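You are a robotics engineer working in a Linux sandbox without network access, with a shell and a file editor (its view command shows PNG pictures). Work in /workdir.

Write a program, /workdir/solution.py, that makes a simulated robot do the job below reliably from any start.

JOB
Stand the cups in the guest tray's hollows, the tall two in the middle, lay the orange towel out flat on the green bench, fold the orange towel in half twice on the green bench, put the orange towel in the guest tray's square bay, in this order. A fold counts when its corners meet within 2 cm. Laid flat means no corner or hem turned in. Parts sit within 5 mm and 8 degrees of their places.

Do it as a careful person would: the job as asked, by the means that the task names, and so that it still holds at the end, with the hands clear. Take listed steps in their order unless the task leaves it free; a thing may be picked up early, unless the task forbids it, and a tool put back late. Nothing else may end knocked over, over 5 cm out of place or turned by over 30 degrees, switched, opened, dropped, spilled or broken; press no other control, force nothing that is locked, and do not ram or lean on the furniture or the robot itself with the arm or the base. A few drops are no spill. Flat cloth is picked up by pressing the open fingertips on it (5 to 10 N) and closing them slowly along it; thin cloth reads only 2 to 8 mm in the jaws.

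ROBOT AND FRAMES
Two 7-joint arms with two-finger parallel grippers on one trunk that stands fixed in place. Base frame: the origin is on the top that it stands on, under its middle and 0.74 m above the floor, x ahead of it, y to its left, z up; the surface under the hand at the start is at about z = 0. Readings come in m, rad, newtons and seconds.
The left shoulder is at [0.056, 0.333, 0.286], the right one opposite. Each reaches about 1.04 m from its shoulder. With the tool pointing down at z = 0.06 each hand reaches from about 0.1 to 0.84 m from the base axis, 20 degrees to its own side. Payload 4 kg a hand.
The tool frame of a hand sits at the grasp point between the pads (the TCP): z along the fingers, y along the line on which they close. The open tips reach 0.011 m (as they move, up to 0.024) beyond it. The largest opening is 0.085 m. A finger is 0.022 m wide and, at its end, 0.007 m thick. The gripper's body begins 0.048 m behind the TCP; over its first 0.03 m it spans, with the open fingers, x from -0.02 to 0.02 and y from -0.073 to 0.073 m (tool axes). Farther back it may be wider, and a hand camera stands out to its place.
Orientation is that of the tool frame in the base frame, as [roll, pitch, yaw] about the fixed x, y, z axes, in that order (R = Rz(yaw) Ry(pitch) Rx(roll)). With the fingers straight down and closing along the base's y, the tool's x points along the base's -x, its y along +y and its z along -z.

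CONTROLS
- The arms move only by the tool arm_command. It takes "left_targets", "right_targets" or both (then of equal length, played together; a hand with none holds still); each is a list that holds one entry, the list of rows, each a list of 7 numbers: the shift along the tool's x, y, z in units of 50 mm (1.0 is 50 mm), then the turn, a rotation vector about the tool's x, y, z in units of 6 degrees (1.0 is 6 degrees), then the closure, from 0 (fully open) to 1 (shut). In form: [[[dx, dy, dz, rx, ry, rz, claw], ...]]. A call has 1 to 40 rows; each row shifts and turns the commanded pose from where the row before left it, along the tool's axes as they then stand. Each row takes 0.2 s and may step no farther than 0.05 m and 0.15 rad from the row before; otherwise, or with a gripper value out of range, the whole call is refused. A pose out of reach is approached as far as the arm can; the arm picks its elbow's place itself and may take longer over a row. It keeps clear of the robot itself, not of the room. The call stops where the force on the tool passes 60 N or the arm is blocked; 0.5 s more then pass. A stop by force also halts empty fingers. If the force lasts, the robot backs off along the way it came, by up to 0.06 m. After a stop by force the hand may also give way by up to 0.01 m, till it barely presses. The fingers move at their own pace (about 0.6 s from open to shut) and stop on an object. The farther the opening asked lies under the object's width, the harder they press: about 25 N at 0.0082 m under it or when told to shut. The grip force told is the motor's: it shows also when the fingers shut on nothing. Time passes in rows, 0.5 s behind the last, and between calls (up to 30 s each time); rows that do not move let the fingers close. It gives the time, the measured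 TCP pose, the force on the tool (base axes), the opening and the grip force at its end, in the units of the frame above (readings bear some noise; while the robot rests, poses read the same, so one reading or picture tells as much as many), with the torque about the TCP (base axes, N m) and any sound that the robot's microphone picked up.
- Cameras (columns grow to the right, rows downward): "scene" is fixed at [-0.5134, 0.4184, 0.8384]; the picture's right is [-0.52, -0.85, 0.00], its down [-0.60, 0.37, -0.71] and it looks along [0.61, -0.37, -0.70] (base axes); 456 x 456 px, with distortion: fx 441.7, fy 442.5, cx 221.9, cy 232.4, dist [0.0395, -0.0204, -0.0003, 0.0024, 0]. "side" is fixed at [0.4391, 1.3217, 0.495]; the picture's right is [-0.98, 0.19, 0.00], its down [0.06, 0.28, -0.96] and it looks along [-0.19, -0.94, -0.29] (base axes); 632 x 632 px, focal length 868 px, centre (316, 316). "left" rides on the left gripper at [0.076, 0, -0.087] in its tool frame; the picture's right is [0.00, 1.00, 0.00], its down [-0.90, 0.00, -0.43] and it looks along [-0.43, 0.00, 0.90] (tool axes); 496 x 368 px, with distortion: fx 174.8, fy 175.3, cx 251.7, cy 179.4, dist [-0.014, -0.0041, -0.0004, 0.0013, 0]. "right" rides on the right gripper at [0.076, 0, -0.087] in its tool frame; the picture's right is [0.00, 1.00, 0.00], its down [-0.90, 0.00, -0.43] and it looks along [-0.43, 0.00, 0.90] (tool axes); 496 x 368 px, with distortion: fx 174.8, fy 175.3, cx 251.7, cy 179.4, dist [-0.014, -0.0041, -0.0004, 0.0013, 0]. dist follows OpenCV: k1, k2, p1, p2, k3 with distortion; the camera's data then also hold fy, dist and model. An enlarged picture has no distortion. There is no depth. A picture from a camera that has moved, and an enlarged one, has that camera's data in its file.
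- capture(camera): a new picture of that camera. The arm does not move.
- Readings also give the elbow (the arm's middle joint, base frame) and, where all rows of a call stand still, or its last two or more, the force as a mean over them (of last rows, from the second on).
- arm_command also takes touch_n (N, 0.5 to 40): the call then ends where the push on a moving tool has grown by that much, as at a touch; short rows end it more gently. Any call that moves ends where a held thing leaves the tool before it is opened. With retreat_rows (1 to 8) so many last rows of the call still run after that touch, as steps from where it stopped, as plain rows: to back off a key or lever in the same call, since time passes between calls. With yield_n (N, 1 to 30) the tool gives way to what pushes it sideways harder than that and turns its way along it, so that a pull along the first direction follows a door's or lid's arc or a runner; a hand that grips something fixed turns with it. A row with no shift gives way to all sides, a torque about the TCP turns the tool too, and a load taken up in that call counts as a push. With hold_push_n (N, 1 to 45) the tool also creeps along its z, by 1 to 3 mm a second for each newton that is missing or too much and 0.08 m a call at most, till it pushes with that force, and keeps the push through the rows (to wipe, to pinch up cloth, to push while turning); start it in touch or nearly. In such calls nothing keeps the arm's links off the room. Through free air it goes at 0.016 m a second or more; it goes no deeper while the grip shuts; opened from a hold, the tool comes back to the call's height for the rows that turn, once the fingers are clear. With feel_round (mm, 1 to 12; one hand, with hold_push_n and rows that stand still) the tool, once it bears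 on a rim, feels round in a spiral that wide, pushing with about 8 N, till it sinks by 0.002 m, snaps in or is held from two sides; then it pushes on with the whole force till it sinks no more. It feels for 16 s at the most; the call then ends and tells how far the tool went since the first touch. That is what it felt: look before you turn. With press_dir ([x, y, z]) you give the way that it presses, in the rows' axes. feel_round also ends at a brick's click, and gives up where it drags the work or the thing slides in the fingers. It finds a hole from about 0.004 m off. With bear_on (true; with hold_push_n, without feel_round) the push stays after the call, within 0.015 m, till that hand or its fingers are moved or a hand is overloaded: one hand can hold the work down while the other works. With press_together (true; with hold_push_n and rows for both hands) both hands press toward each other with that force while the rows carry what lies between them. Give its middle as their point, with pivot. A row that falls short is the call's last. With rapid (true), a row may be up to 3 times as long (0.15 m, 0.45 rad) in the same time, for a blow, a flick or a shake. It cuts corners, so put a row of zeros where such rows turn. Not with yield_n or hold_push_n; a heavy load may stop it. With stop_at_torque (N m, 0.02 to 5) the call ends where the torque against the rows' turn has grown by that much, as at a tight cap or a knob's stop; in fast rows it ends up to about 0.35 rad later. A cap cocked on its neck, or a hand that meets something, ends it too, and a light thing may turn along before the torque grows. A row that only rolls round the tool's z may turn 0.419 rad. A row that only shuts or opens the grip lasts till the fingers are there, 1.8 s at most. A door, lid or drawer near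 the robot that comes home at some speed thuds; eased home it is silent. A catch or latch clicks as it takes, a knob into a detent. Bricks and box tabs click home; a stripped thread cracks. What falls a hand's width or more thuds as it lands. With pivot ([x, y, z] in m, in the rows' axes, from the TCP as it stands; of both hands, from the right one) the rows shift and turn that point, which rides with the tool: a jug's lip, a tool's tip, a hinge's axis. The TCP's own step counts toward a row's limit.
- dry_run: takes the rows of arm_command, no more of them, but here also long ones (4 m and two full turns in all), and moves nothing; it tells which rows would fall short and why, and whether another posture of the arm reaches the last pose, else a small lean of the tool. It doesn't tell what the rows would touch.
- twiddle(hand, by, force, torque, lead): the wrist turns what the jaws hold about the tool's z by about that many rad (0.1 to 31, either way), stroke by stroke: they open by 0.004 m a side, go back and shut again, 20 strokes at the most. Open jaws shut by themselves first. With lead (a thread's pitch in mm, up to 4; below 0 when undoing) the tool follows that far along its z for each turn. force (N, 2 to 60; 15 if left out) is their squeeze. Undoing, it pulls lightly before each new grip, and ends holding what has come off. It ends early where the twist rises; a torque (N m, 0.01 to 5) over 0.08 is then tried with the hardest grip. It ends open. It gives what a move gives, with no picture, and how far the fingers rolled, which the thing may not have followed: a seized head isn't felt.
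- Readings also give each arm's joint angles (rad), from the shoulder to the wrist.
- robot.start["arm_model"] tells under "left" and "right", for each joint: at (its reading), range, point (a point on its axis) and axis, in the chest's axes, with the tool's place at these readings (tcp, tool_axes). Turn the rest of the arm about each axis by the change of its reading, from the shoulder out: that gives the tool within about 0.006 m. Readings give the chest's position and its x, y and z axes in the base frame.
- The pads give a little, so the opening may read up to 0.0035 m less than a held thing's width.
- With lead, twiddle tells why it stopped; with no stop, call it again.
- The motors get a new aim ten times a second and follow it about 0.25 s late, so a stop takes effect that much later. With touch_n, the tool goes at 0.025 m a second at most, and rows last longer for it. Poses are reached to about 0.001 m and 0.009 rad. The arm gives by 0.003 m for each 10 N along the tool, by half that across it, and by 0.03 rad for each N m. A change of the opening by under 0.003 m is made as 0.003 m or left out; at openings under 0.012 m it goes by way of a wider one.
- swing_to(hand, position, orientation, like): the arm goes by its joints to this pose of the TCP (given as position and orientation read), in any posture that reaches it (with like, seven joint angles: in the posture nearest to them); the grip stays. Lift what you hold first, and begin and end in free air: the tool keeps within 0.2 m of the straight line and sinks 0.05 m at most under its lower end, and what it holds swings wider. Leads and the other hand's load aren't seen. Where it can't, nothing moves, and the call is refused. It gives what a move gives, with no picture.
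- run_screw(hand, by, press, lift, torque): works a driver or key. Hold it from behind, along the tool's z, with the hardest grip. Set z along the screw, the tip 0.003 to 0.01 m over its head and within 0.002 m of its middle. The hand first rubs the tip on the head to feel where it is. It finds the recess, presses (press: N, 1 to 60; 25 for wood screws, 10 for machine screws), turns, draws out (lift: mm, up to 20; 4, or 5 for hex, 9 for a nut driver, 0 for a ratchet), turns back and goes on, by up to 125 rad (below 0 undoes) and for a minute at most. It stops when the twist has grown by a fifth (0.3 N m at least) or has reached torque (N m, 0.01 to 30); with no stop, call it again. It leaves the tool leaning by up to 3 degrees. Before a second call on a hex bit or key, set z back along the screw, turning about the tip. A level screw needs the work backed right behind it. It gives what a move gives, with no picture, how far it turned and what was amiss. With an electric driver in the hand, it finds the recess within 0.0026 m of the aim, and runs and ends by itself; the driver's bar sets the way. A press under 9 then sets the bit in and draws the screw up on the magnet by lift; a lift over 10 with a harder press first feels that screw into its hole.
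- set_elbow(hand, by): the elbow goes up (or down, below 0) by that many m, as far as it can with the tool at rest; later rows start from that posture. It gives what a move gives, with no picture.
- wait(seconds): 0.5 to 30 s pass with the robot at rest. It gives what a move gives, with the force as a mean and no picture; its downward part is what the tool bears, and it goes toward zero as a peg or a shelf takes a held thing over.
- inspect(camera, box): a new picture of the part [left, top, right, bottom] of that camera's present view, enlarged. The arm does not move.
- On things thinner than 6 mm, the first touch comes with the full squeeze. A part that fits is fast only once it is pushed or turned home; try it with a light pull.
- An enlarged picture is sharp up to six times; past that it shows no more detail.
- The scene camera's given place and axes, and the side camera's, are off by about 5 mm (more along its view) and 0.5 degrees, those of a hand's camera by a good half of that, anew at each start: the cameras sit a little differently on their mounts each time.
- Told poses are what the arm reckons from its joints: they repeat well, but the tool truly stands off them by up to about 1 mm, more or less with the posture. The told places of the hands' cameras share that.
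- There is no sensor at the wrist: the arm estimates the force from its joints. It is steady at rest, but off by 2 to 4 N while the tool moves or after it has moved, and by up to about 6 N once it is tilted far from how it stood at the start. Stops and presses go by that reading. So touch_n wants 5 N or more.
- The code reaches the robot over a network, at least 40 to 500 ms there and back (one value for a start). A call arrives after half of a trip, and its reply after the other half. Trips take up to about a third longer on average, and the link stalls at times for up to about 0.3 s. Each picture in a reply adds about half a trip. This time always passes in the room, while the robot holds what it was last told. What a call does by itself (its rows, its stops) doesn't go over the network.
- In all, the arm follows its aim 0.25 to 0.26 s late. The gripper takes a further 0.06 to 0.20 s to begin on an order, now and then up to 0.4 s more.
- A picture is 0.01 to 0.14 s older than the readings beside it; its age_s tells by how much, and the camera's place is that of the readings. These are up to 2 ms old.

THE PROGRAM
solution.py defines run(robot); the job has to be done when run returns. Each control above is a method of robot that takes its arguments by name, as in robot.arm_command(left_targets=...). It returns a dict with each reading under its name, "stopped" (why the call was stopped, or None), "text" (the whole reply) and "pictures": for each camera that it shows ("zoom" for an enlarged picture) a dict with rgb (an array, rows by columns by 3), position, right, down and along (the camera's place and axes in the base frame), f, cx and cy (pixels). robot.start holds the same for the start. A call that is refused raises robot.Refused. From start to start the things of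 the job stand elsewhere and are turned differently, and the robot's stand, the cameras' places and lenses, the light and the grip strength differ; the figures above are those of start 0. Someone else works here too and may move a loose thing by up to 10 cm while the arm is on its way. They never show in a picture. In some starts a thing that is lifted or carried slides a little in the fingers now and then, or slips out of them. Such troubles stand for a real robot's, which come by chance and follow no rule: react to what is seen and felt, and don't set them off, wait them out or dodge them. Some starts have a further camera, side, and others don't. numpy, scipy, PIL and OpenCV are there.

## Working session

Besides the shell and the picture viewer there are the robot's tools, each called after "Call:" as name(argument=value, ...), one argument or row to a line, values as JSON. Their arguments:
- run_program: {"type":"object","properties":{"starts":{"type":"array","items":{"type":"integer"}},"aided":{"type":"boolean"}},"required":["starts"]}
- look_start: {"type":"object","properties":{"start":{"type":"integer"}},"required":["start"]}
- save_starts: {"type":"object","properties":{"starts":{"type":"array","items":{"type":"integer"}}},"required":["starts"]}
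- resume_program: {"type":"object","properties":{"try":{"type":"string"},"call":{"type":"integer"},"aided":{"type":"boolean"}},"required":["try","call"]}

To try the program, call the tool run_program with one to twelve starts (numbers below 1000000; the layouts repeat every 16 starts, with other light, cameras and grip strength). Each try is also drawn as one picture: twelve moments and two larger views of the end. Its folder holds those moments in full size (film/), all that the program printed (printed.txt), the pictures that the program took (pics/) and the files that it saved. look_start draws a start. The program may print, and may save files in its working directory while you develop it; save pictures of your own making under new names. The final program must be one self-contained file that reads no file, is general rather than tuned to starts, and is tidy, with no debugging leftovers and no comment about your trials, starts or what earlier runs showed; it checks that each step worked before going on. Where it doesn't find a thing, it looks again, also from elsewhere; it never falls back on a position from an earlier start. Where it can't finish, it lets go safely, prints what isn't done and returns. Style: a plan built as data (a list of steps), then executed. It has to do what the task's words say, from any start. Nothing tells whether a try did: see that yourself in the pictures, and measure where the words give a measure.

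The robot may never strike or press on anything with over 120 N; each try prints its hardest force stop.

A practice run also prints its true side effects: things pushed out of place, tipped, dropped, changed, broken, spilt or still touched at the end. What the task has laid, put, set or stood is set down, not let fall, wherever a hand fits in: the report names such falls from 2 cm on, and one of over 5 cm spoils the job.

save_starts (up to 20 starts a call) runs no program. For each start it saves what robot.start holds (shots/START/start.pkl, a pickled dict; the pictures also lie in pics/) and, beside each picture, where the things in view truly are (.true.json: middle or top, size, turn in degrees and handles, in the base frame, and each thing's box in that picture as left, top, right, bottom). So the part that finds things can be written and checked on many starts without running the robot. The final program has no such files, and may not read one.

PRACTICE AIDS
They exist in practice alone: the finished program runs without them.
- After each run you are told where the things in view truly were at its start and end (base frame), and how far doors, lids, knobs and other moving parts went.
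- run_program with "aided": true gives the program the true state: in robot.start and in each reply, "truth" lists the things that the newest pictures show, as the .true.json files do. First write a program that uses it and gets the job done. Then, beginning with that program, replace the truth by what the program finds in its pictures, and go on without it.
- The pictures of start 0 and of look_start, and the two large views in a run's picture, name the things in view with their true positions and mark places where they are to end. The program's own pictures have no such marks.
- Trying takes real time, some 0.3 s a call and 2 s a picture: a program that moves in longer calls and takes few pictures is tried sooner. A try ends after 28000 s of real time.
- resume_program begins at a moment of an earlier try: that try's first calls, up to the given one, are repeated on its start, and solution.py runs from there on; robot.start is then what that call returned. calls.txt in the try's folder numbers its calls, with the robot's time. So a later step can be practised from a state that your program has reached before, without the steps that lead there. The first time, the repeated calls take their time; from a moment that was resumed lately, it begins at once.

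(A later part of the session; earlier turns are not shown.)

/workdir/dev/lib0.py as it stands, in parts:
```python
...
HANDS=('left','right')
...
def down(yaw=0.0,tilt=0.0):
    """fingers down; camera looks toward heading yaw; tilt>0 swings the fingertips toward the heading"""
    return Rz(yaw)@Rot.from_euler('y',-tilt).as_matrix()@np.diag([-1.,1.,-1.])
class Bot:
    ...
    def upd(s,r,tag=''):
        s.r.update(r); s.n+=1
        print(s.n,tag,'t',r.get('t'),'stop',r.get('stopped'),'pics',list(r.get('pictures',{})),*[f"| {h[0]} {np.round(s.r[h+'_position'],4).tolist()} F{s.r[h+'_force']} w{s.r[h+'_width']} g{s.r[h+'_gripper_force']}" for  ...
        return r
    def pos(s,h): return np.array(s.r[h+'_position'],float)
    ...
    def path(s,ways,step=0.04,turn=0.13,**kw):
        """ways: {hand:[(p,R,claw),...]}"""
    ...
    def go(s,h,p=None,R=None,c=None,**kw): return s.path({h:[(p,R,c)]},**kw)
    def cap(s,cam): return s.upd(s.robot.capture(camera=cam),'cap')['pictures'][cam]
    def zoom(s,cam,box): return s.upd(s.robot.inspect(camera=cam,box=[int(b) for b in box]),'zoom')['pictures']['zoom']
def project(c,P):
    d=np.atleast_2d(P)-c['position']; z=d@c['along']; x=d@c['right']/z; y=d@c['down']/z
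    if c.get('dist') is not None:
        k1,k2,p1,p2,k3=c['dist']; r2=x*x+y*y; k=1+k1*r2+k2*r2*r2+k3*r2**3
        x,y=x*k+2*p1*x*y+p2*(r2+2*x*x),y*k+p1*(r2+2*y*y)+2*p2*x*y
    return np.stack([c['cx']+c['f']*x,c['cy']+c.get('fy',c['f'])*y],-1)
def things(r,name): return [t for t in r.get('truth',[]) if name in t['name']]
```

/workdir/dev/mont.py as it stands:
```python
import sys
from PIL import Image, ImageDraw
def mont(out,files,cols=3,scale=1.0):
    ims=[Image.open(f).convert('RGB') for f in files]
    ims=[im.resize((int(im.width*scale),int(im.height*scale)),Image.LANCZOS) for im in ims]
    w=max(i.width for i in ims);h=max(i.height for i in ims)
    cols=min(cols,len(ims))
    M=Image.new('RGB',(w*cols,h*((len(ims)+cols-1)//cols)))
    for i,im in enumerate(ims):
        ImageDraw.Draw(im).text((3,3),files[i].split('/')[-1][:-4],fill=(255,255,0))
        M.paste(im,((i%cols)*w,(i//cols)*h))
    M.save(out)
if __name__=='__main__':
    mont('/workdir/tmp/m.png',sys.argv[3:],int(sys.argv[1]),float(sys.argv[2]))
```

View /workdir/tmp/m.png

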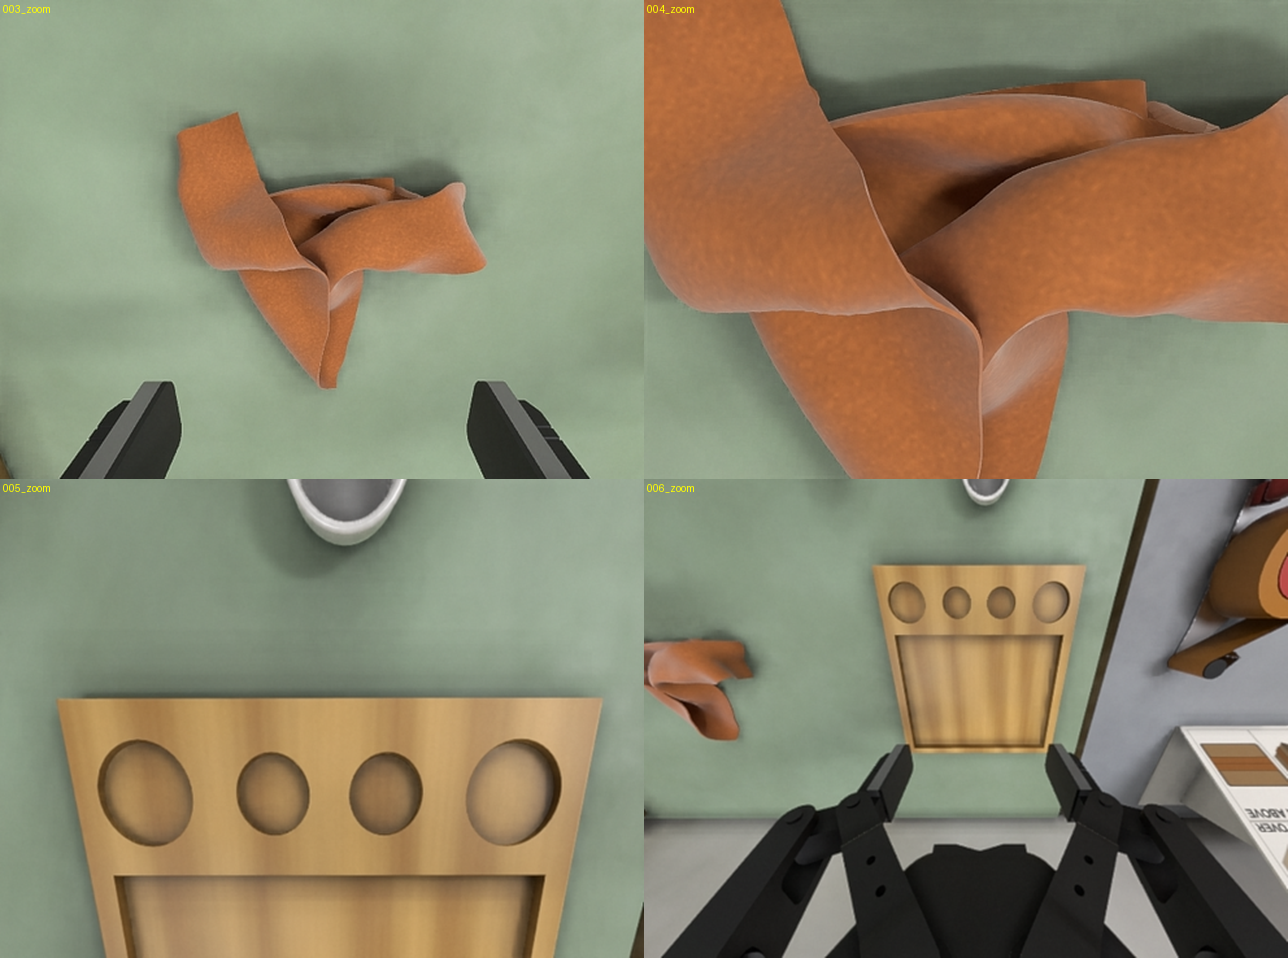

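```bash
cd /workdir; cat >> dev/lib0.py <<'E'
def tw(r): 
    t=things(r,'towel'); return t[0] if t else None
def show(b):
    t=tw(b.r); print('   TOWEL',t and (t['own_corners'],t['lies_open'],t['top_z']))
def still(n,c0,c1): return [[0,0,0,0,0,0,float(c0+(c1-c0)*(i+1)/n)] for i in range(n)]
def pinch(b,h,p,R,c0=0.55,push=7,n=10):
    b.go(h,[p[0],p[1],0.10],R,c0)
    b.go(h,[p[0],p[1],0.035],R,c0)
    b.go(h,[p[0],p[1],0.0],R,c0,step=0.005,touch_n=6)
    b.upd(b.robot.arm_command(**{h+'_targets':[still(n,c0,1)+still(2,1,1)]},hold_push_n=push),'pinch'); b.claw[h]=1
def look_at(p,target,roll_up=np.array([0,0,-1.])):
    """tool pose so that the hand camera at p looks at target"""
    a=np.array(target,float)-p; a/=np.linalg.norm(a)
    r=np.cross(roll_up,a); r/=np.linalg.norm(r); d=np.cross(a,r)
    C=np.array([[0,1,0],[-0.9026,0,-0.4305],[-0.4305,0,0.9026]]).T
    R=np.stack([r,d,a],1)@C.T
    return p-R@np.array([0.076,0,-0.087]),R
E
cat > dev/e2.py <<'E'
def run(robot):
    b=Bot(robot)
    C=np.array(tw(robot.start)['own_corners'])
    g=C[2]+np.array([0.018,-0.010,0])
    pinch(b,'right',g,down(0.5)); show(b)
    b.cap('right')
    b.go('right',[g[0],g[1],0.1],step=0.02); show(b)
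    b.cap('right'); b.cap('side')
    b.go('right',[0.4,-0.15,0.50],down(0),step=0.03); show(b)
    b.upd(robot.wait(seconds=2)); show(b)
    b.cap('right');b.cap('scene');b.cap('side'); show(b)
    b.go('left',[0.4,0.15,0.3],down(-np.pi/2,0.8))
    b.cap('left'); show(b)
E
cat dev/lib0.py dev/e2.py > solution.py
```

```text
(no output)
```

Call:
run_program(
  starts=[0],
  aided=true,
)

```text
start 0: the program ran to its end; ended at 30 s after 15 calls; force stops 0; side effects: guest towel is still touched; picture: runs/003_start0/film.png
truly, at the start (base frame, m): low tasting cup middle [0.213, 0.237, 0.014], turned -147.0 degrees; tall aroma cup middle [0.025, 0.18, 0.025], turned -79.0 degrees; tall aroma cup middle [0.1, 0.132, 0.025], turned 3.0 degrees; low tasting cup middle [0.183, 0.085, 0.014], turned -44.0 degrees; orange towel middle [0.408, -0.195, 0.019], its own corners [[0.423, -0.109, 0.002], [0.378, -0.175, 0.001], [0.329, -0.248, 0.001], [0.531, -0.185, 0.01]], 24% lying open; green bench top [0.345, -0.195, 0.0], turned -90.0 degrees; guest tray's square bay top [0.452, 0.23, 0.006], turned -90.0 degrees; guest tray middle [0.42, 0.23, 0.009], turned -90.0 degrees; red tape gun middle [0.254, 0.552, 0.029], turned 5.0 degrees
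truly, at the end (base frame, m): low tasting cup middle [0.213, 0.237, 0.014], turned -147.0 degrees; tall aroma cup middle [0.025, 0.18, 0.025], turned -79.0 degrees; tall aroma cup middle [0.1, 0.132, 0.025], turned 3.0 degrees; low tasting cup middle [0.183, 0.085, 0.014], turned -44.0 degrees; orange towel middle [0.423, -0.155, 0.331], its own corners [[0.42, -0.096, 0.16], [0.402, -0.189, 0.248], [0.392, -0.142, 0.475], [0.419, -0.112, 0.287]], 11% lying open; green bench top [0.345, -0.195, 0.0], turned -90.0 degrees; guest tray's square bay top [0.452, 0.23, 0.006], turned -90.0 degrees; guest tray middle [0.42, 0.23, 0.009], turned -90.0 degrees
, [0.33, -0.253, 0.007], [0.53, -0.189, 0.011]], 0.23, 0.052)
5 cap t None stop None pics ['right'] | l [0.4353, 0.3256, 0.2514] F[0.1, 0.1, 0.0] w0.085 g0.1 | r [0.3481, -0.2579, 0.0265] F[1.1, -0.6, 7.3] w0.007 g9.8 real 9832.4
6 path t 15.7 stop None pics [] | l [0.4353, 0.3256, 0.2513] F[0.0, -0.1, 0.1] w0.085 g0.1 | r [0.3454, -0.2585, 0.0983] F[-1.7, -0.4, -0.9] w0.0023 g24.7 real 9841.9
   TOWEL ([[0.416, -0.107, 0.001], [0.376, -0.174, 0.001], [0.332, -0.255, 0.073], [0.522, -0.206, 0.011]], 0.22, 0.095)
7 cap t None stop None pics ['right'] | l [0.4353, 0.3256, 0.2513] F[0.0, -0.1, 0.1] w0.085 g0.1 | r [0.3454, -0.2585, 0.0983] F[-1.7, -0.4, -0.9] w0.0023 g24.7 real 9844.6
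8 cap t None stop None pics ['side'] | l [0.4353, 0.3256, 0.2513] F[0.0, -0.1, 0.1] w0.085 g0.1 | r [0.3454, -0.2585, 0.0983] F[-1.7, -0.4, -0.9] w0.0023 g24.7 real 9847.5
9 path t 20.8 stop None pics [] | l [0.4353, 0.3256, 0.2514] F[0.1, -0.1, 0.1] w0.085 g0.0 | r [0.4009, -0.151, 0.5002] F[-1.5, 0.4, -0.1] w0.002 g24.7 real 9867.2
   TOWEL ([[0.427, -0.098, 0.16], [0.396, -0.188, 0.25], [0.392, -0.142, 0.475], [0.424, -0.113, 0.287]], 0.1, 0.496)
10  t 23.7 stop None pics [] | l [0.4353, 0.3256, 0.2514] F[0.0, 0.0, 0.1] w0.085 g0.2 | r [0.401, -0.151, 0.5003] F[-1.6, 0.1, 0.0] w0.002 g25.3 real 9878.1
   TOWEL ([[0.421, -0.097, 0.16], [0.402, -0.189, 0.248], [0.392, -0.142, 0.475], [0.419, -0.113, 0.287]], 0.1, 0.496)
11 cap t None stop None pics ['right'] | l [0.4353, 0.3256, 0.2514] F[0.0, 0.0, 0.1] w0.085 g0.2 | r [0.401, -0.151, 0.5003] F[-1.6, 0.1, 0.0] w0.002 g25.3 real 9880.6
12 cap t None stop None pics ['scene'] | l [0.4353, 0.3256, 0.2514] F[0.0, 0.0, 0.1] w0.085 g0.2 | r [0.401, -0.151, 0.5003] F[-1.6, 0.1, 0.0] w0.002 g25.3 real 9883.8
13 cap t None stop None pics ['side'] | l [0.4353, 0.3256, 0.2514] F[0.0, 0.0, 0.1] w0.085 g0.2 | r [0.401, -0.151, 0.5003] F[-1.6, 0.1, 0.0] w0.002 g25.3 real 9887.4
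   TOWEL ([[0.415, -0.096, 0.16], [0.402, -0.189, 0.248], [0.392, -0.142, 0.475], [0.416, -0.113, 0.287]], 0.1, 0.496)
14 path t 29.1 stop None pics [] | l [0.3999, 0.1499, 0.3006] F[-1.6, 0.9, -1.4] w0.085 g0.1 | r [0.401, -0.1509, 0.5003] F[-1.8, 0.2, -0.4] w0.002 g24.6 real 9902.6
15 cap t None stop None pics ['left'] | l [0.3999, 0.1499, 0.3006] F[-1.6, 0.9, -1.4] w0.085 g0.1 | r [0.401, -0.1509, 0.5003] F[-1.8, 0.2, -0.4] w0.002 g24.6 real 9905.5
   TOWEL ([[0.419, -0.095, 0.16], [0.402, -0.189, 0.248], [0.392, -0.142, 0.475], [0.418, -0.112, 0.287]], 0.1, 0.496)
```

```bash
cd /workdir; head -8 runs/003_start0/printed.txt; python3 dev/mont.py 4 0.9 runs/003_start0/pics/00[1-9]*.png runs/003_start0/pics/01*.png
```

```text
1 path t 2.1 stop None pics [] | l [0.4352, 0.3256, 0.2514] F[-0.1, 0.0, 0.2] w0.085 g0.1 | r [0.3471, -0.258, 0.0996] F[-1.5, -0.8, -0.8] w0.0378 g0.1 real 9777.5
2 path t 3.4 stop None pics [] | l [0.4353, 0.3256, 0.2515] F[0.0, 0.1, 0.0] w0.085 g0.1 | r [0.347, -0.2579, 0.035] F[-0.4, 0.2, 0.3] w0.0378 g0.0 real 9779.9
3 path t 5.2 stop stopped in row 4 (right hand): the force on the tool changed by as much as was asked; the commanded pose now lies on the row's line, as far along as the tool got pics [] | l [0.4353, 0.3256, 0.2514] F[0.0, 0.1, 0.0] w0.085 g0.0 | r [0.3475, -0.258, 0.0248] F[0.1, 1.8, 3.8] w0.0378 g0.3 real 9786.0
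4 pinch t 13.5 stop None pics [] | l [0.4353, 0.3256, 0.2514] F[0.1, 0.1, 0.0] w0.085 g0.1 | r [0.3481, -0.2579, 0.0265] F[1.1, -0.6, 7.3] w0.007 g9.8 real 9828.8
   TOWEL ([[0.422, -0.115, 0.002], [0.378, -0.175, 0.001], [0.33, -0.253, 0.007], [0.53, -0.189, 0.011]], 0.23, 0.052)
5 cap t None stop None pics ['right'] | l [0.4353, 0.3256, 0.2514] F[0.1, 0.1, 0.0] w0.085 g0.1 | r [0.3481, -0.2579, 0.0265] F[1.1, -0.6, 7.3] w0.007 g9.8 real 9832.4
6 path t 15.7 stop None pics [] | l [0.4353, 0.3256, 0.2513] F[0.0, -0.1, 0.1] w0.085 g0.1 | r [0.3454, -0.2585, 0.0983] F[-1.7, -0.4, -0.9] w0.0023 g24.7 real 9841.9
   TOWEL ([[0.416, -0.107, 0.001], [0.376, -0.174, 0.001], [0.332, -0.255, 0.073], [0.522, -0.206, 0.011]], 0.22, 0.095)
```

View /workdir/tmp/m.png

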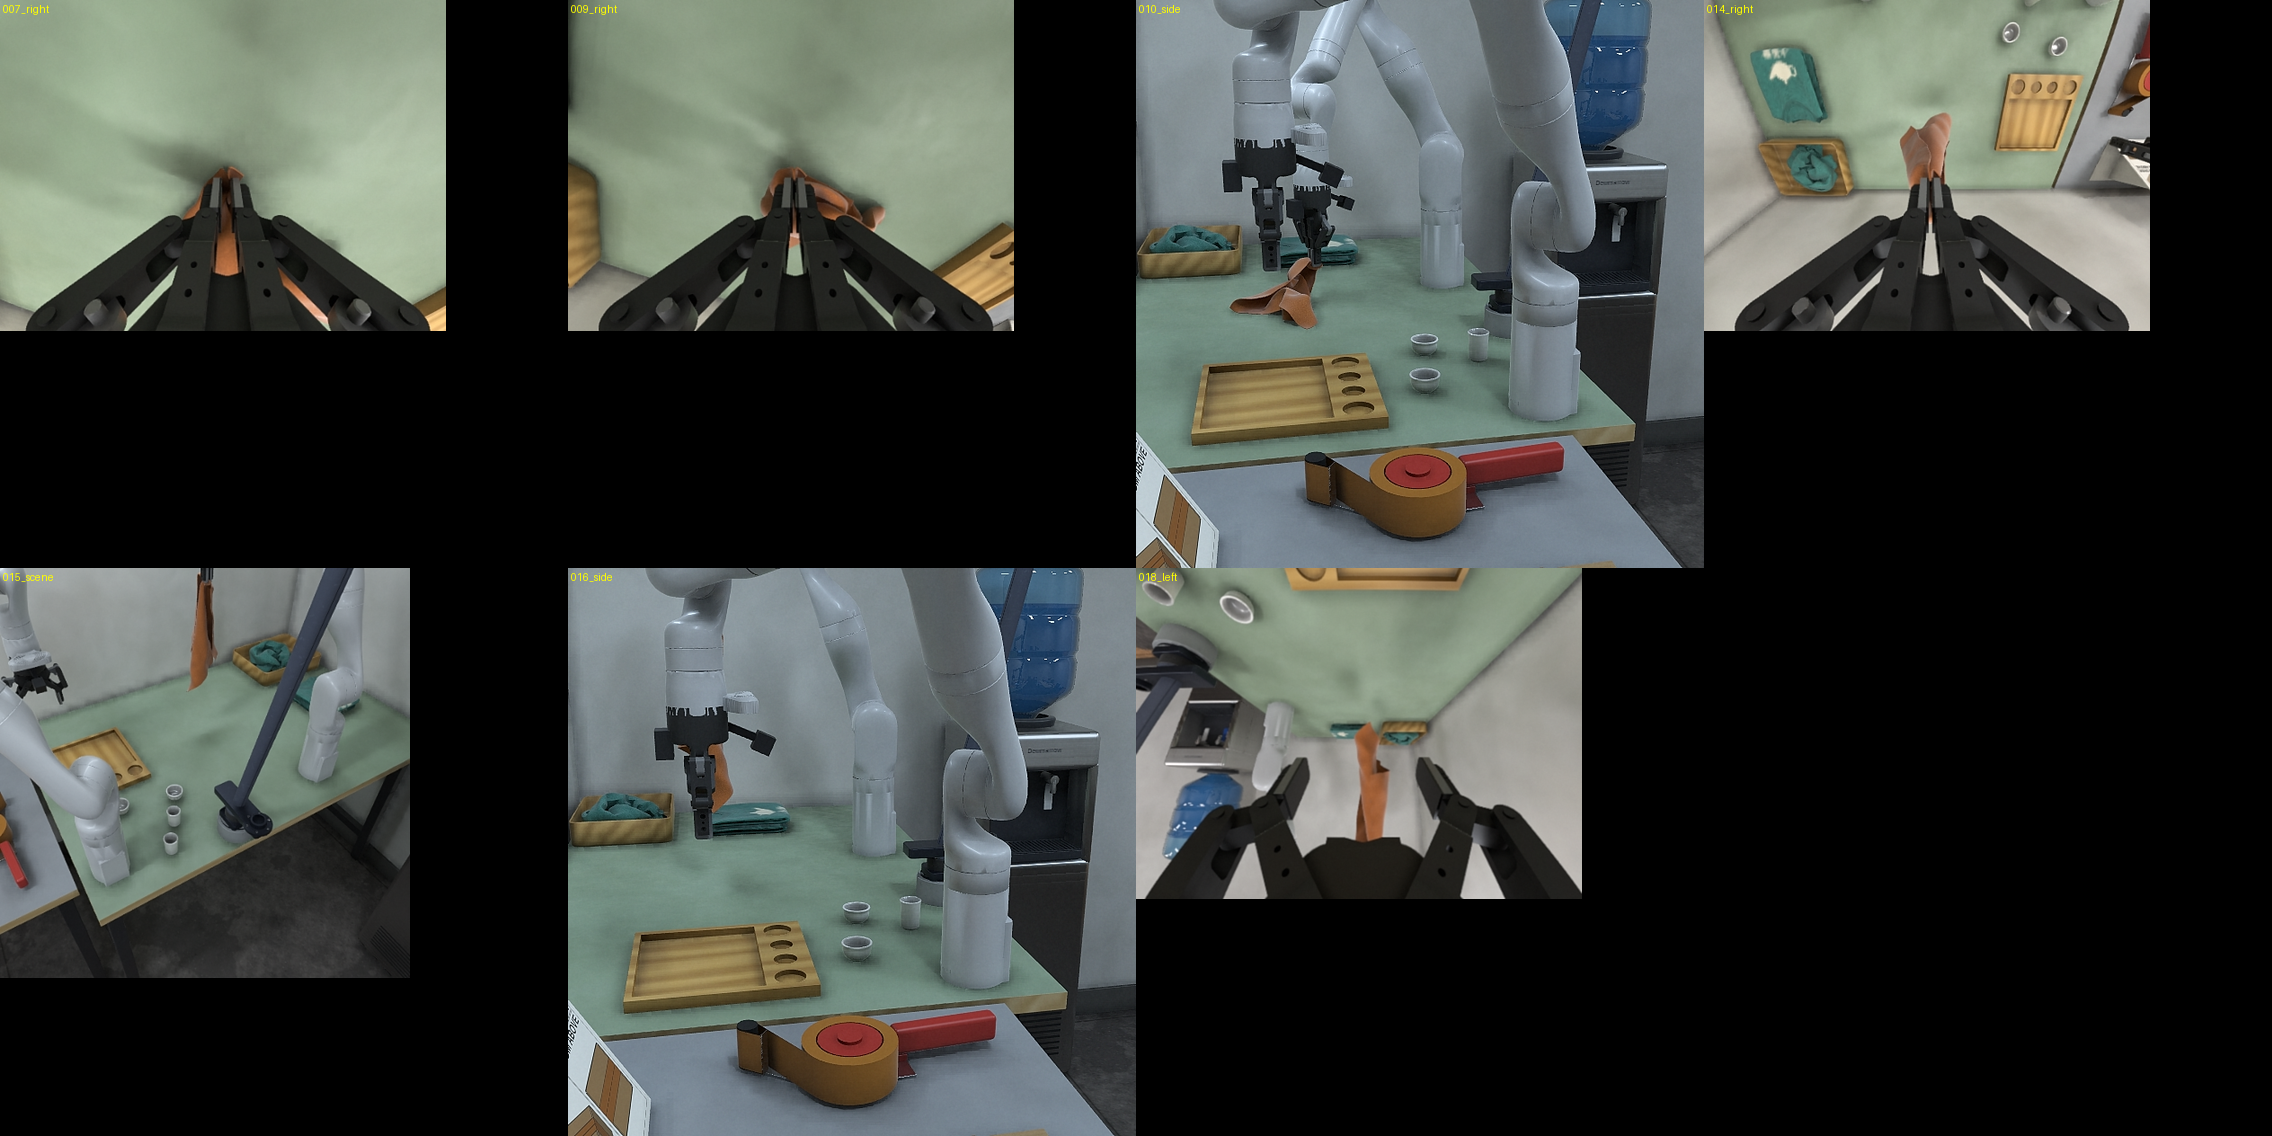

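```bash
cd /workdir; cat >> dev/lib0.py <<'E'
def unit(v): v=np.array(v,float); return v/np.linalg.norm(v)
def head(v): return float(np.arctan2(v[1],v[0]))
def pinch2(b,G,w=0.036,z=0.0225,n=6):
    c0=1-w/0.085
    b.path({h:[([p[0],p[1],0.10],R,c0),([p[0],p[1],0.035],R,c0),([p[0],p[1],z],R,c0)] for h,(p,R) in G.items()},step=0.04)
    b.upd(b.robot.arm_command(**{h+'_targets':[[[0,0,-0.002/n/0.05,0,0,0,c0+(1-c0)*(i+1)/n] for i in range(n)]+still(1,1,1)] for h in G}),'pinch')
    for h in G: b.claw[h]=1
def top(b,h,c,z=0.36,half=90):
    p=b.r['pictures'] 
    b.go(h,[c[0]+0.03,c[1],z-0.087],down(0))
    cam=dict(robot_cam(b,h)); u=project(cam,[c[0],c[1],0])[0]
    return b.zoom(h,[u[0]-half,u[1]-half,u[0]+half,u[1]+half])
def robot_cam(b,h):
    R=b.R(h); C=R@np.array([[0,1,0],[-0.9026,0,-0.4305],[-0.4305,0,0.9026]]).T
    return dict(position=b.pos(h)+R@np.array([0.076,0,-0.087]),right=C[:,0],down=C[:,1],along=C[:,2],f=174.8,cx=251.7,cy=179.4)
E
cat > dev/e3.py <<'E'
def run(robot):
    b=Bot(robot)
    t=tw(robot.start); C=np.array(t['own_corners']); m=np.array(t['centre'])
    top(b,'right',m,0.3,70)
    g2=C[2]+0.018*unit((m-C[2])*[1,1,0]); g3=C[3]+0.018*unit((m-C[3])*[1,1,0])
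    a=head(g3-g2)
    # right: camera away from the left hand
    b.path({'right':[([g2[0],g2[1],0.15],down(a))],'left':[([g3[0],g3[1]+0.2,0.2],down(a-np.pi/2))]})
    pinch2(b,{'right':(g2,down(a)),'left':(g3,down(a-np.pi/2-0.5))}); show(b)
    b.path({'right':[([g2[0],g2[1],0.15],)],'left':[([g3[0],g3[1],0.15],)]}); show(b)
    y=m[1]; L=0.085
    b.path({'right':[([0.48,y-L,0.32],down(np.pi/2-0.8))],'left':[([0.48,y+L,0.32],down(-np.pi/2+0.3))]}); show(b)
    b.cap('scene'); b.cap('side'); b.cap('right'); b.cap('left')
    b.path({'right':[([0.55,y-L,0.29],),([0.50,y-L,0.22],),([0.27,y-L,0.028],)],'left':[([0.55,y+L,0.29],),([0.5,y+L,0.22],),([0.27,y+L,0.028],)]},step=0.025); show(b)
    b.cap('side'); b.cap('right'); b.cap('left')
    b.path({h:[(None,None,0.5),(b.pos(h)+[0,0,0.1],None,0.5)] for h in HANDS}); show(b)
    b.go('left',[0.4,0.25,0.25],down(0),0)
    top(b,'right',tw(b.r)['centre'],0.4,80); show(b)
E
cat dev/lib0.py dev/e3.py > solution.py
```

```text
(no output)
```

Call:
run_program(
  starts=[0,1,2,3],
  aided=true,
)

```text
start 0: the program ran to its end; ended at 25 s after 19 calls; force stops 0; side effects: none; picture: runs/004_start0/film.png
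truly, at the start (base frame, m): low tasting cup middle [0.213, 0.237, 0.014], turned -147.0 degrees; tall aroma cup middle [0.025, 0.18, 0.025], turned -79.0 degrees; tall aroma cup middle [0.1, 0.132, 0.025], turned 3.0 degrees; low tasting cup middle [0.183, 0.085, 0.014], turned -44.0 degrees; orange towel middle [0.408, -0.195, 0.019], its own corners [[0.423, -0.109, 0.002], [0.378, -0.175, 0.001], [0.329, -0.248, 0.001], [0.531, -0.185, 0.01]], 24% lying open; green bench top [0.345, -0.195, 0.0], turned -90.0 degrees; guest tray's square bay top [0.452, 0.23, 0.006], turned -90.0 degrees; guest tray middle [0.42, 0.23, 0.009], turned -90.0 degrees; red tape gun middle [0.254, 0.552, 0.029], turned 5.0 degrees
truly, at the end (base frame, m): low tasting cup middle [0.213, 0.237, 0.014], turned -147.0 degrees; tall aroma cup middle [0.025, 0.18, 0.025], turned -79.0 degrees; tall aroma cup middle [0.1, 0.132, 0.025], turned 3.0 degrees; low tasting cup middle [0.183, 0.085, 0.014], turned -44.0 degrees; orange towel middle [0.408, -0.195, 0.019], its own corners [[0.423, -0.109, 0.002], [0.378, -0.175, 0.001], [0.329, -0.248, 0.001], [0.531, -0.185, 0.01]], 24% lying open; green bench top [0.345, -0.195, 0.0], turned -90.0 degrees; guest tray's square bay top [0.452, 0.23, 0.006], turned -90.0 degrees; guest tray middle [0.42, 0.23, 0.009], turned -90.0 degrees; red tape gun middle [0.254, 0.552, 0.029], turned 5.0 degrees
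0 g20.1 real 68.6
   TOWEL ([[0.423, -0.109, 0.002], [0.378, -0.175, 0.001], [0.329, -0.248, 0.001], [0.531, -0.185, 0.01]], 0.24, 0.061)
8 cap t None stop None pics ['scene'] | l [0.4916, -0.0763, 0.258] F[0.0, -0.2, -0.3] w0.0 g17.7 | r [0.4352, -0.2658, 0.2616] F[-0.5, -0.3, -1.3] w0.0 g20.1 real 70.6
9 cap t None stop None pics ['side'] | l [0.4916, -0.0763, 0.258] F[0.0, -0.2, -0.3] w0.0 g17.7 | r [0.4352, -0.2658, 0.2616] F[-0.5, -0.3, -1.3] w0.0 g20.1 real 72.4
10 cap t None stop None pics ['right'] | l [0.4916, -0.0763, 0.258] F[0.0, -0.2, -0.3] w0.0 g17.7 | r [0.4352, -0.2658, 0.2616] F[-0.5, -0.3, -1.3] w0.0 g20.1 real 74.5
11 cap t None stop None pics ['left'] | l [0.4916, -0.0763, 0.258] F[0.0, -0.2, -0.3] w0.0 g17.7 | r [0.4352, -0.2658, 0.2616] F[-0.5, -0.3, -1.3] w0.0 g20.1 real 76.1
12 path t 15.7 stop None pics [] | l [0.4936, -0.0766, 0.2589] F[-0.8, 0.7, -0.9] w0.0 g18.2 | r [0.4581, -0.2683, 0.2671] F[-1.9, -0.8, -0.4] w0.0 g19.7 real 78.1
   TOWEL ([[0.423, -0.109, 0.002], [0.378, -0.175, 0.001], [0.329, -0.248, 0.001], [0.531, -0.185, 0.01]], 0.24, 0.061)
13 cap t None stop None pics ['side'] | l [0.4936, -0.0766, 0.2589] F[-0.8, 0.7, -0.9] w0.0 g18.2 | r [0.4581, -0.2683, 0.2671] F[-1.9, -0.8, -0.4] w0.0 g19.7 real 79.6
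14 cap t None stop None pics ['right'] | l [0.4936, -0.0766, 0.2589] F[-0.8, 0.7, -0.9] w0.0 g18.2 | r [0.4581, -0.2683, 0.2671] F[-1.9, -0.8, -0.4] w0.0 g19.7 real 81.2
15 cap t None stop None pics ['left'] | l [0.4936, -0.0766, 0.2589] F[-0.8, 0.7, -0.9] w0.0 g18.2 | r [0.4581, -0.2683, 0.2671] F[-1.9, -0.8, -0.4] w0.0 g19.7 real 82.8
16 path t 19.1 stop None pics [] | l [0.4919, -0.0756, 0.2694] F[0.4, 0.3, -0.9] w0.0429 g0.1 | r [0.4585, -0.2685, 0.3007] F[-1.4, 0.0, -0.2] w0.0433 g0.0 real 85.3
   TOWEL ([[0.423, -0.109, 0.002], [0.378, -0.175, 0.001], [0.329, -0.248, 0.001], [0.531, -0.185, 0.01]], 0.24, 0.061)
17 path t 22.0 stop None pics [] | l [0.4, 0.2507, 0.25] F[0.2, -1.8, -1.4] w0.085 g0.1 | r [0.4583, -0.2684, 0.3003] F[-1.6, -0.6, 0.1] w0.0433 g0.0 real 88.8
18 path t 23.9 stop None pics [] | l [0.4007, 0.25, 0.2499] F[0.2, -1.3, -1.1] w0.085 g0.1 | r [0.4388, -0.1951, 0.3127] F[-1.0, -1.5, 0.7] w0.0433 g0.0 real 91.2
19 zoom t None stop None pics ['zoom'] | l [0.4007, 0.25, 0.2499] F[0.2, -1.3, -1.1] w0.085 g0.1 | r [0.4388, -0.1951, 0.3127] F[-1.0, -1.5, 0.7] w0.0433 g0.0 real 92.4
   TOWEL ([[0.423, -0.109, 0.002], [0.378, -0.175, 0.001], [0.329, -0.248, 0.001], [0.531, -0.185, 0.01]], 0.24, 0.061)

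start 1: the program ran to its end; ended at 25 s after 19 calls; force stops 0; side effects: none; picture: runs/004_start1/film.png
truly, at the start (base frame, m): low tasting cup middle [0.133, 0.248, 0.014], turned -149.0 degrees; tall aroma cup middle [0.181, -0.034, 0.025], turned 55.0 degrees; tall aroma cup middle [0.242, 0.065, 0.025], turned -85.0 degrees; low tasting cup middle [0.092, 0.129, 0.014], turned 173.0 degrees; orange towel middle [0.336, -0.192, 0.019], its own corners [[0.345, -0.106, 0.002], [0.309, -0.172, 0.001], [0.254, -0.239, 0.002], [0.456, -0.179, 0.016]], 23% lying open; green bench top [0.345, -0.195, 0.0], turned -90.0 degrees; guest tray's square bay top [0.452, 0.23, 0.006], turned -90.0 degrees; guest tray middle [0.42, 0.23, 0.009], turned -90.0 degrees; red tape gun middle [0.254, 0.552, 0.029], turned 5.0 degrees
truly, at the end (base frame, m): low tasting cup middle [0.133, 0.248, 0.014], turned -149.0 degrees; tall aroma cup middle [0.181, -0.034, 0.025], turned 55.0 degrees; tall aroma cup middle [0.242, 0.065, 0.025], turned -85.0 degrees; low tasting cup middle [0.092, 0.129, 0.014], turned 173.0 degrees; orange towel middle [0.336, -0.192, 0.019], its own corners [[0.345, -0.106, 0.002], [0.309, -0.172, 0.001], [0.254, -0.239, 0.002], [0.456, -0.179, 0.016]], 23% lying open; green bench top [0.345, -0.195, 0.0], turned -90.0 degrees; guest tray's square bay top [0.452, 0.23, 0.006], turned -90.0 degrees; guest tray middle [0.42, 0.23, 0.009], turned -90.0 degrees; red tape gun middle [0.254, 0.552, 0.029], turned 5.0 degrees
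19.9 real 69.3
   TOWEL ([[0.345, -0.106, 0.002], [0.309, -0.172, 0.001], [0.254, -0.239, 0.002], [0.456, -0.179, 0.016]], 0.23, 0.065)
8 cap t None stop None pics ['scene'] | l [0.4624, -0.1021, 0.2545] F[-1.7, -1.4, 0.0] w0.0 g19.0 | r [0.428, -0.2648, 0.2721] F[0.9, 0.8, -0.2] w0.0 g19.9 real 71.5
9 cap t None stop None pics ['side'] | l [0.4624, -0.1021, 0.2545] F[-1.7, -1.4, 0.0] w0.0 g19.0 | r [0.428, -0.2648, 0.2721] F[0.9, 0.8, -0.2] w0.0 g19.9 real 73.1
10 cap t None stop None pics ['right'] | l [0.4624, -0.1021, 0.2545] F[-1.7, -1.4, 0.0] w0.0 g19.0 | r [0.428, -0.2648, 0.2721] F[0.9, 0.8, -0.2] w0.0 g19.9 real 74.8
11 cap t None stop None pics ['left'] | l [0.4624, -0.1021, 0.2545] F[-1.7, -1.4, 0.0] w0.0 g19.0 | r [0.428, -0.2648, 0.2721] F[0.9, 0.8, -0.2] w0.0 g19.9 real 76.2
12 path t 17.0 stop None pics [] | l [0.4643, -0.102, 0.2542] F[-3.3, -0.1, -1.0] w0.0 g19.9 | r [0.4518, -0.2671, 0.2748] F[-0.7, 0.6, -0.3] w0.0 g19.1 real 78.7
   TOWEL ([[0.345, -0.106, 0.002], [0.309, -0.172, 0.001], [0.254, -0.239, 0.002], [0.456, -0.179, 0.016]], 0.23, 0.065)
13 cap t None stop None pics ['side'] | l [0.4643, -0.102, 0.2542] F[-3.3, -0.1, -1.0] w0.0 g19.9 | r [0.4518, -0.2671, 0.2748] F[-0.7, 0.6, -0.3] w0.0 g19.1 real 80.2
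14 cap t None stop None pics ['right'] | l [0.4643, -0.102, 0.2542] F[-3.3, -0.1, -1.0] w0.0 g19.9 | r [0.4518, -0.2671, 0.2748] F[-0.7, 0.6, -0.3] w0.0 g19.1 real 81.5
15 cap t None stop None pics ['left'] | l [0.4643, -0.102, 0.2542] F[-3.3, -0.1, -1.0] w0.0 g19.9 | r [0.4518, -0.2671, 0.2748] F[-0.7, 0.6, -0.3] w0.0 g19.1 real 83.0
16 path t 20.0 stop None pics [] | l [0.4625, -0.1006, 0.265] F[-2.3, -0.5, -1.1] w0.0429 g0.0 | r [0.4523, -0.2672, 0.3089] F[0.6, -0.1, -0.1] w0.0429 g0.2 real 85.8
   TOWEL ([[0.345, -0.106, 0.002], [0.309, -0.172, 0.001], [0.254, -0.239, 0.002], [0.456, -0.179, 0.016]], 0.23, 0.065)
17 path t 23.1 stop None pics [] | l [0.3998, 0.2498, 0.2505] F[-0.5, -0.8, -0.4] w0.0851 g0.0 | r [0.4517, -0.2667, 0.3082] F[1.0, -0.2, 0.1] w0.0429 g0.0 real 90.0
18 path t 24.9 stop None pics [] | l [0.4003, 0.2493, 0.2504] F[-0.7, -1.8, 0.2] w0.0851 g0.0 | r [0.3661, -0.1925, 0.313] F[1.0, -0.9, -0.6] w0.0429 g0.1 real 92.1
19 zoom t None stop None pics ['zoom'] | l [0.4003, 0.2493, 0.2504] F[-0.7, -1.8, 0.2] w0.0851 g0.0 | r [0.3661, -0.1925, 0.313] F[1.0, -0.9, -0.6] w0.0429 g0.1 real 93.2
   TOWEL ([[0.345, -0.106, 0.002], [0.309, -0.172, 0.001], [0.254, -0.239, 0.002], [0.456, -0.179, 0.016]], 0.23, 0.065)

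start 2: the program ran to its end; ended at 30 s after 19 calls; force stops 0; side effects: none; picture: runs/004_start2/film.png
truly, at the start (base frame, m): low tasting cup middle [0.198, 0.125, 0.014], turned -149.0 degrees; tall aroma cup middle [0.091, 0.174, 0.025], turned 32.0 degrees; tall aroma cup middle [0.287, 0.072, 0.025], turned 93.0 degrees; low tasting cup middle [0.204, 0.282, 0.014], turned 76.0 degrees; orange towel middle [0.385, -0.156, 0.018], its own corners [[0.338, -0.055, 0.001], [0.353, -0.145, 0.001], [0.357, -0.294, 0.002], [0.469, -0.095, 0.021]], 23% lying open; green bench top [0.345, -0.195, 0.0], turned -90.0 degrees; guest tray's square bay top [0.452, 0.23, 0.006], turned -90.0 degrees; guest tray middle [0.42, 0.23, 0.009], turned -90.0 degrees; red tape gun middle [0.254, 0.552, 0.029], turned 5.0 degrees
truly, at the end (base frame, m): low tasting cup middle [0.198, 0.125, 0.014], turned -149.0 degrees; tall aroma cup middle [0.091, 0.174, 0.025], turned 32.0 degrees; tall aroma cup middle [0.287, 0.072, 0.025], turned 93.0 degrees; low tasting cup middle [0.204, 0.282, 0.014], turned 76.0 degrees; orange towel middle [0.393, -0.15, 0.007], its own corners [[0.506, -0.012, 0.001], [0.475, -0.232, 0.002], [0.262, -0.26, 0.009], [0.267, -0.058, 0.003]], 70% lying open; green bench top [0.345, -0.195, 0.0], turned -90.0 degrees; guest tray's square bay top [0.452, 0.23, 0.006], turned -90.0 degrees; guest tray middle [0.42, 0.23, 0.009], turned -90.0 degrees; red tape gun middle [0.254, 0.552, 0.029], turned 5.0 degrees
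TOWEL ([[0.454, -0.04, 0.053], [0.491, -0.215, 0.059], [0.477, -0.245, 0.315], [0.479, -0.07, 0.314]], 0.18, 0.321)
8 cap t None stop None pics ['scene'] | l [0.4789, -0.0704, 0.3197] F[-0.4, -0.2, 0.5] w0.002 g44.9 | r [0.4803, -0.241, 0.32] F[-1.6, 0.7, 0.4] w0.0015 g44.5 real 97.0
9 cap t None stop None pics ['side'] | l [0.4789, -0.0704, 0.3197] F[-0.4, -0.2, 0.5] w0.002 g44.9 | r [0.4803, -0.241, 0.32] F[-1.6, 0.7, 0.4] w0.0015 g44.5 real 99.3
10 cap t None stop None pics ['right'] | l [0.4789, -0.0704, 0.3197] F[-0.4, -0.2, 0.5] w0.002 g44.9 | r [0.4803, -0.241, 0.32] F[-1.6, 0.7, 0.4] w0.0015 g44.5 real 101.7
11 cap t None stop None pics ['left'] | l [0.4789, -0.0704, 0.3197] F[-0.4, -0.2, 0.5] w0.002 g44.9 | r [0.4803, -0.241, 0.32] F[-1.6, 0.7, 0.4] w0.0015 g44.5 real 103.5
12 path t 20.7 stop None pics [] | l [0.2696, -0.071, 0.0287] F[-0.4, -0.1, 1.0] w0.002 g45.1 | r [0.2701, -0.242, 0.0281] F[-0.1, 2.2, 0.9] w0.0015 g44.9 real 121.0
   TOWEL ([[0.506, -0.012, 0.001], [0.475, -0.232, 0.002], [0.266, -0.245, 0.023], [0.27, -0.071, 0.023]], 0.68, 0.033)
13 cap t None stop None pics ['side'] | l [0.2696, -0.071, 0.0287] F[-0.4, -0.1, 1.0] w0.002 g45.1 | r [0.2701, -0.242, 0.0281] F[-0.1, 2.2, 0.9] w0.0015 g44.9 real 123.8
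14 cap t None stop None pics ['right'] | l [0.2696, -0.071, 0.0287] F[-0.4, -0.1, 1.0] w0.002 g45.1 | r [0.2701, -0.242, 0.0281] F[-0.1, 2.2, 0.9] w0.0015 g44.9 real 126.2
15 cap t None stop None pics ['left'] | l [0.2696, -0.071, 0.0287] F[-0.4, -0.1, 1.0] w0.002 g45.1 | r [0.2701, -0.242, 0.0281] F[-0.1, 2.2, 0.9] w0.0015 g44.9 real 128.4
16 path t 24.3 stop None pics [] | l [0.2699, -0.0718, 0.1289] F[0.1, -0.8, -0.1] w0.042 g0.1 | r [0.2703, -0.2424, 0.1283] F[0.3, 1.5, 1.4] w0.0424 g0.0 real 134.0
   TOWEL ([[0.506, -0.012, 0.001], [0.475, -0.232, 0.002], [0.262, -0.26, 0.009], [0.267, -0.058, 0.003]], 0.7, 0.035)
17 path t 27.2 stop None pics [] | l [0.4005, 0.2509, 0.2499] F[-0.2, -1.0, 0.8] w0.0853 g0.1 | r [0.2703, -0.2423, 0.1283] F[0.3, 1.6, 1.2] w0.0424 g0.0 real 137.2
18 path t 29.5 stop None pics [] | l [0.4004, 0.2505, 0.2496] F[-0.2, -0.9, 0.7] w0.0853 g0.1 | r [0.4231, -0.1494, 0.3129] F[-0.2, 1.0, 0.2] w0.0424 g0.1 real 140.7
19 zoom t None stop None pics ['zoom'] | l [0.4004, 0.2505, 0.2496] F[-0.2, -0.9, 0.7] w0.0853 g0.1 | r [0.4231, -0.1494, 0.3129] F[-0.2, 1.0, 0.2] w0.0424 g0.1 real 141.7
   TOWEL ([[0.506, -0.012, 0.001], [0.475, -0.232, 0.002], [0.262, -0.26, 0.009], [0.267, -0.058, 0.003]], 0.7, 0.035)

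start 3: the program ran to its end; ended at 35 s after 19 calls; force stops 0; side effects: none; picture: runs/004_start3/film.png
truly, at the start (base frame, m): low tasting cup middle [0.157, 0.306, 0.014], turned 104.0 degrees; tall aroma cup middle [0.23, 0.166, 0.025], turned 24.0 degrees; tall aroma cup middle [0.235, 0.059, 0.025], turned -28.0 degrees; low tasting cup middle [0.072, 0.091, 0.014], turned -93.0 degrees; orange towel middle [0.428, -0.257, 0.017], its own corners [[0.43, -0.169, 0.003], [0.402, -0.239, 0.001], [0.343, -0.33, 0.004], [0.536, -0.221, 0.013]], 25% lying open; green bench top [0.345, -0.195, 0.0], turned -90.0 degrees; guest tray's square bay top [0.452, 0.23, 0.006], turned -90.0 degrees; guest tray middle [0.42, 0.23, 0.009], turned -90.0 degrees; red tape gun middle [0.253, 0.552, 0.029], turned 5.0 degrees; leaflet middle [0.603, 0.775, 0.133], turned -90.0 degrees
truly, at the end (base frame, m): low tasting cup middle [0.157, 0.306, 0.014], turned 104.0 degrees; tall aroma cup middle [0.23, 0.166, 0.025], turned 24.0 degrees; tall aroma cup middle [0.235, 0.059, 0.025], turned -28.0 degrees; low tasting cup middle [0.072, 0.091, 0.014], turned -93.0 degrees; orange towel middle [0.496, -0.274, 0.014], its own corners [[0.484, -0.152, 0.001], [0.507, -0.36, 0.001], [0.392, -0.372, 0.003], [0.494, -0.151, 0.01]], 35% lying open; green bench top [0.345, -0.195, 0.0], turned -90.0 degrees; guest tray's square bay top [0.452, 0.23, 0.006], turned -90.0 degrees; guest tray middle [0.42, 0.23, 0.009], turned -90.0 degrees; red tape gun middle [0.253, 0.552, 0.029], turned 5.0 degrees
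147, 0.067], [0.507, -0.375, 0.045], [0.469, -0.352, 0.299], [0.48, -0.171, 0.288]], 0.17, 0.3)
8 cap t None stop None pics ['scene'] | l [0.4814, -0.1738, 0.3089] F[2.1, 0.2, 1.7] w0.0024 g43.5 | r [0.4803, -0.3414, 0.3203] F[-1.9, -0.4, -0.3] w0.0016 g43.7 real 129.0
9 cap t None stop None pics ['side'] | l [0.4814, -0.1738, 0.3089] F[2.1, 0.2, 1.7] w0.0024 g43.5 | r [0.4803, -0.3414, 0.3203] F[-1.9, -0.4, -0.3] w0.0016 g43.7 real 131.6
10 cap t None stop None pics ['right'] | l [0.4814, -0.1738, 0.3089] F[2.1, 0.2, 1.7] w0.0024 g43.5 | r [0.4803, -0.3414, 0.3203] F[-1.9, -0.4, -0.3] w0.0016 g43.7 real 133.4
11 cap t None stop None pics ['left'] | l [0.4814, -0.1738, 0.3089] F[2.1, 0.2, 1.7] w0.0024 g43.5 | r [0.4803, -0.3414, 0.3203] F[-1.9, -0.4, -0.3] w0.0016 g43.7 real 135.6
12 path t 25.6 stop None pics [] | l [0.4889, -0.1722, 0.306] F[0.2, 0.5, 2.0] w0.0024 g43.4 | r [0.498, -0.3415, 0.3122] F[-2.1, -1.0, 1.1] w0.0016 g43.1 real 142.7
   TOWEL ([[0.448, -0.141, 0.066], [0.511, -0.352, 0.034], [0.486, -0.352, 0.291], [0.488, -0.169, 0.284]], 0.18, 0.295)
13 cap t None stop None pics ['side'] | l [0.4889, -0.1722, 0.306] F[0.2, 0.5, 2.0] w0.0024 g43.4 | r [0.498, -0.3415, 0.3122] F[-2.1, -1.0, 1.1] w0.0016 g43.1 real 144.9
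14 cap t None stop None pics ['right'] | l [0.4889, -0.1722, 0.306] F[0.2, 0.5, 2.0] w0.0024 g43.4 | r [0.498, -0.3415, 0.3122] F[-2.1, -1.0, 1.1] w0.0016 g43.1 real 147.0
15 cap t None stop None pics ['left'] | l [0.4889, -0.1722, 0.306] F[0.2, 0.5, 2.0] w0.0024 g43.4 | r [0.498, -0.3415, 0.3122] F[-2.1, -1.0, 1.1] w0.0016 g43.1 real 148.8
16 path t 29.2 stop None pics [] | l [0.4888, -0.1721, 0.3257] F[0.7, -0.2, 2.9] w0.0424 g0.0 | r [0.498, -0.342, 0.3458] F[-0.5, 0.3, -1.6] w0.0428 g0.1 real 157.3
   TOWEL ([[0.484, -0.152, 0.001], [0.507, -0.36, 0.001], [0.392, -0.372, 0.003], [0.494, -0.151, 0.01]], 0.35, 0.054)
17 path t 33.1 stop None pics [] | l [0.4011, 0.2504, 0.2494] F[0.4, -0.4, 0.7] w0.0852 g0.2 | r [0.4979, -0.3421, 0.3455] F[-0.4, 0.2, -1.4] w0.0428 g0.1 real 162.4
18 path t 35.0 stop None pics [] | l [0.4013, 0.2497, 0.2493] F[0.0, -0.5, 0.9] w0.0852 g0.1 | r [0.5261, -0.2742, 0.3135] F[-1.5, -2.1, 0.8] w0.0428 g0.2 real 164.1
19 zoom t None stop None pics ['zoom'] | l [0.4013, 0.2497, 0.2493] F[0.0, -0.5, 0.9] w0.0852 g0.1 | r [0.5261, -0.2742, 0.3135] F[-1.5, -2.1, 0.8] w0.0428 g0.2 real 165.3
   TOWEL ([[0.484, -0.152, 0.001], [0.507, -0.36, 0.001], [0.392, -0.372, 0.003], [0.494, -0.151, 0.01]], 0.35, 0.054)
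```

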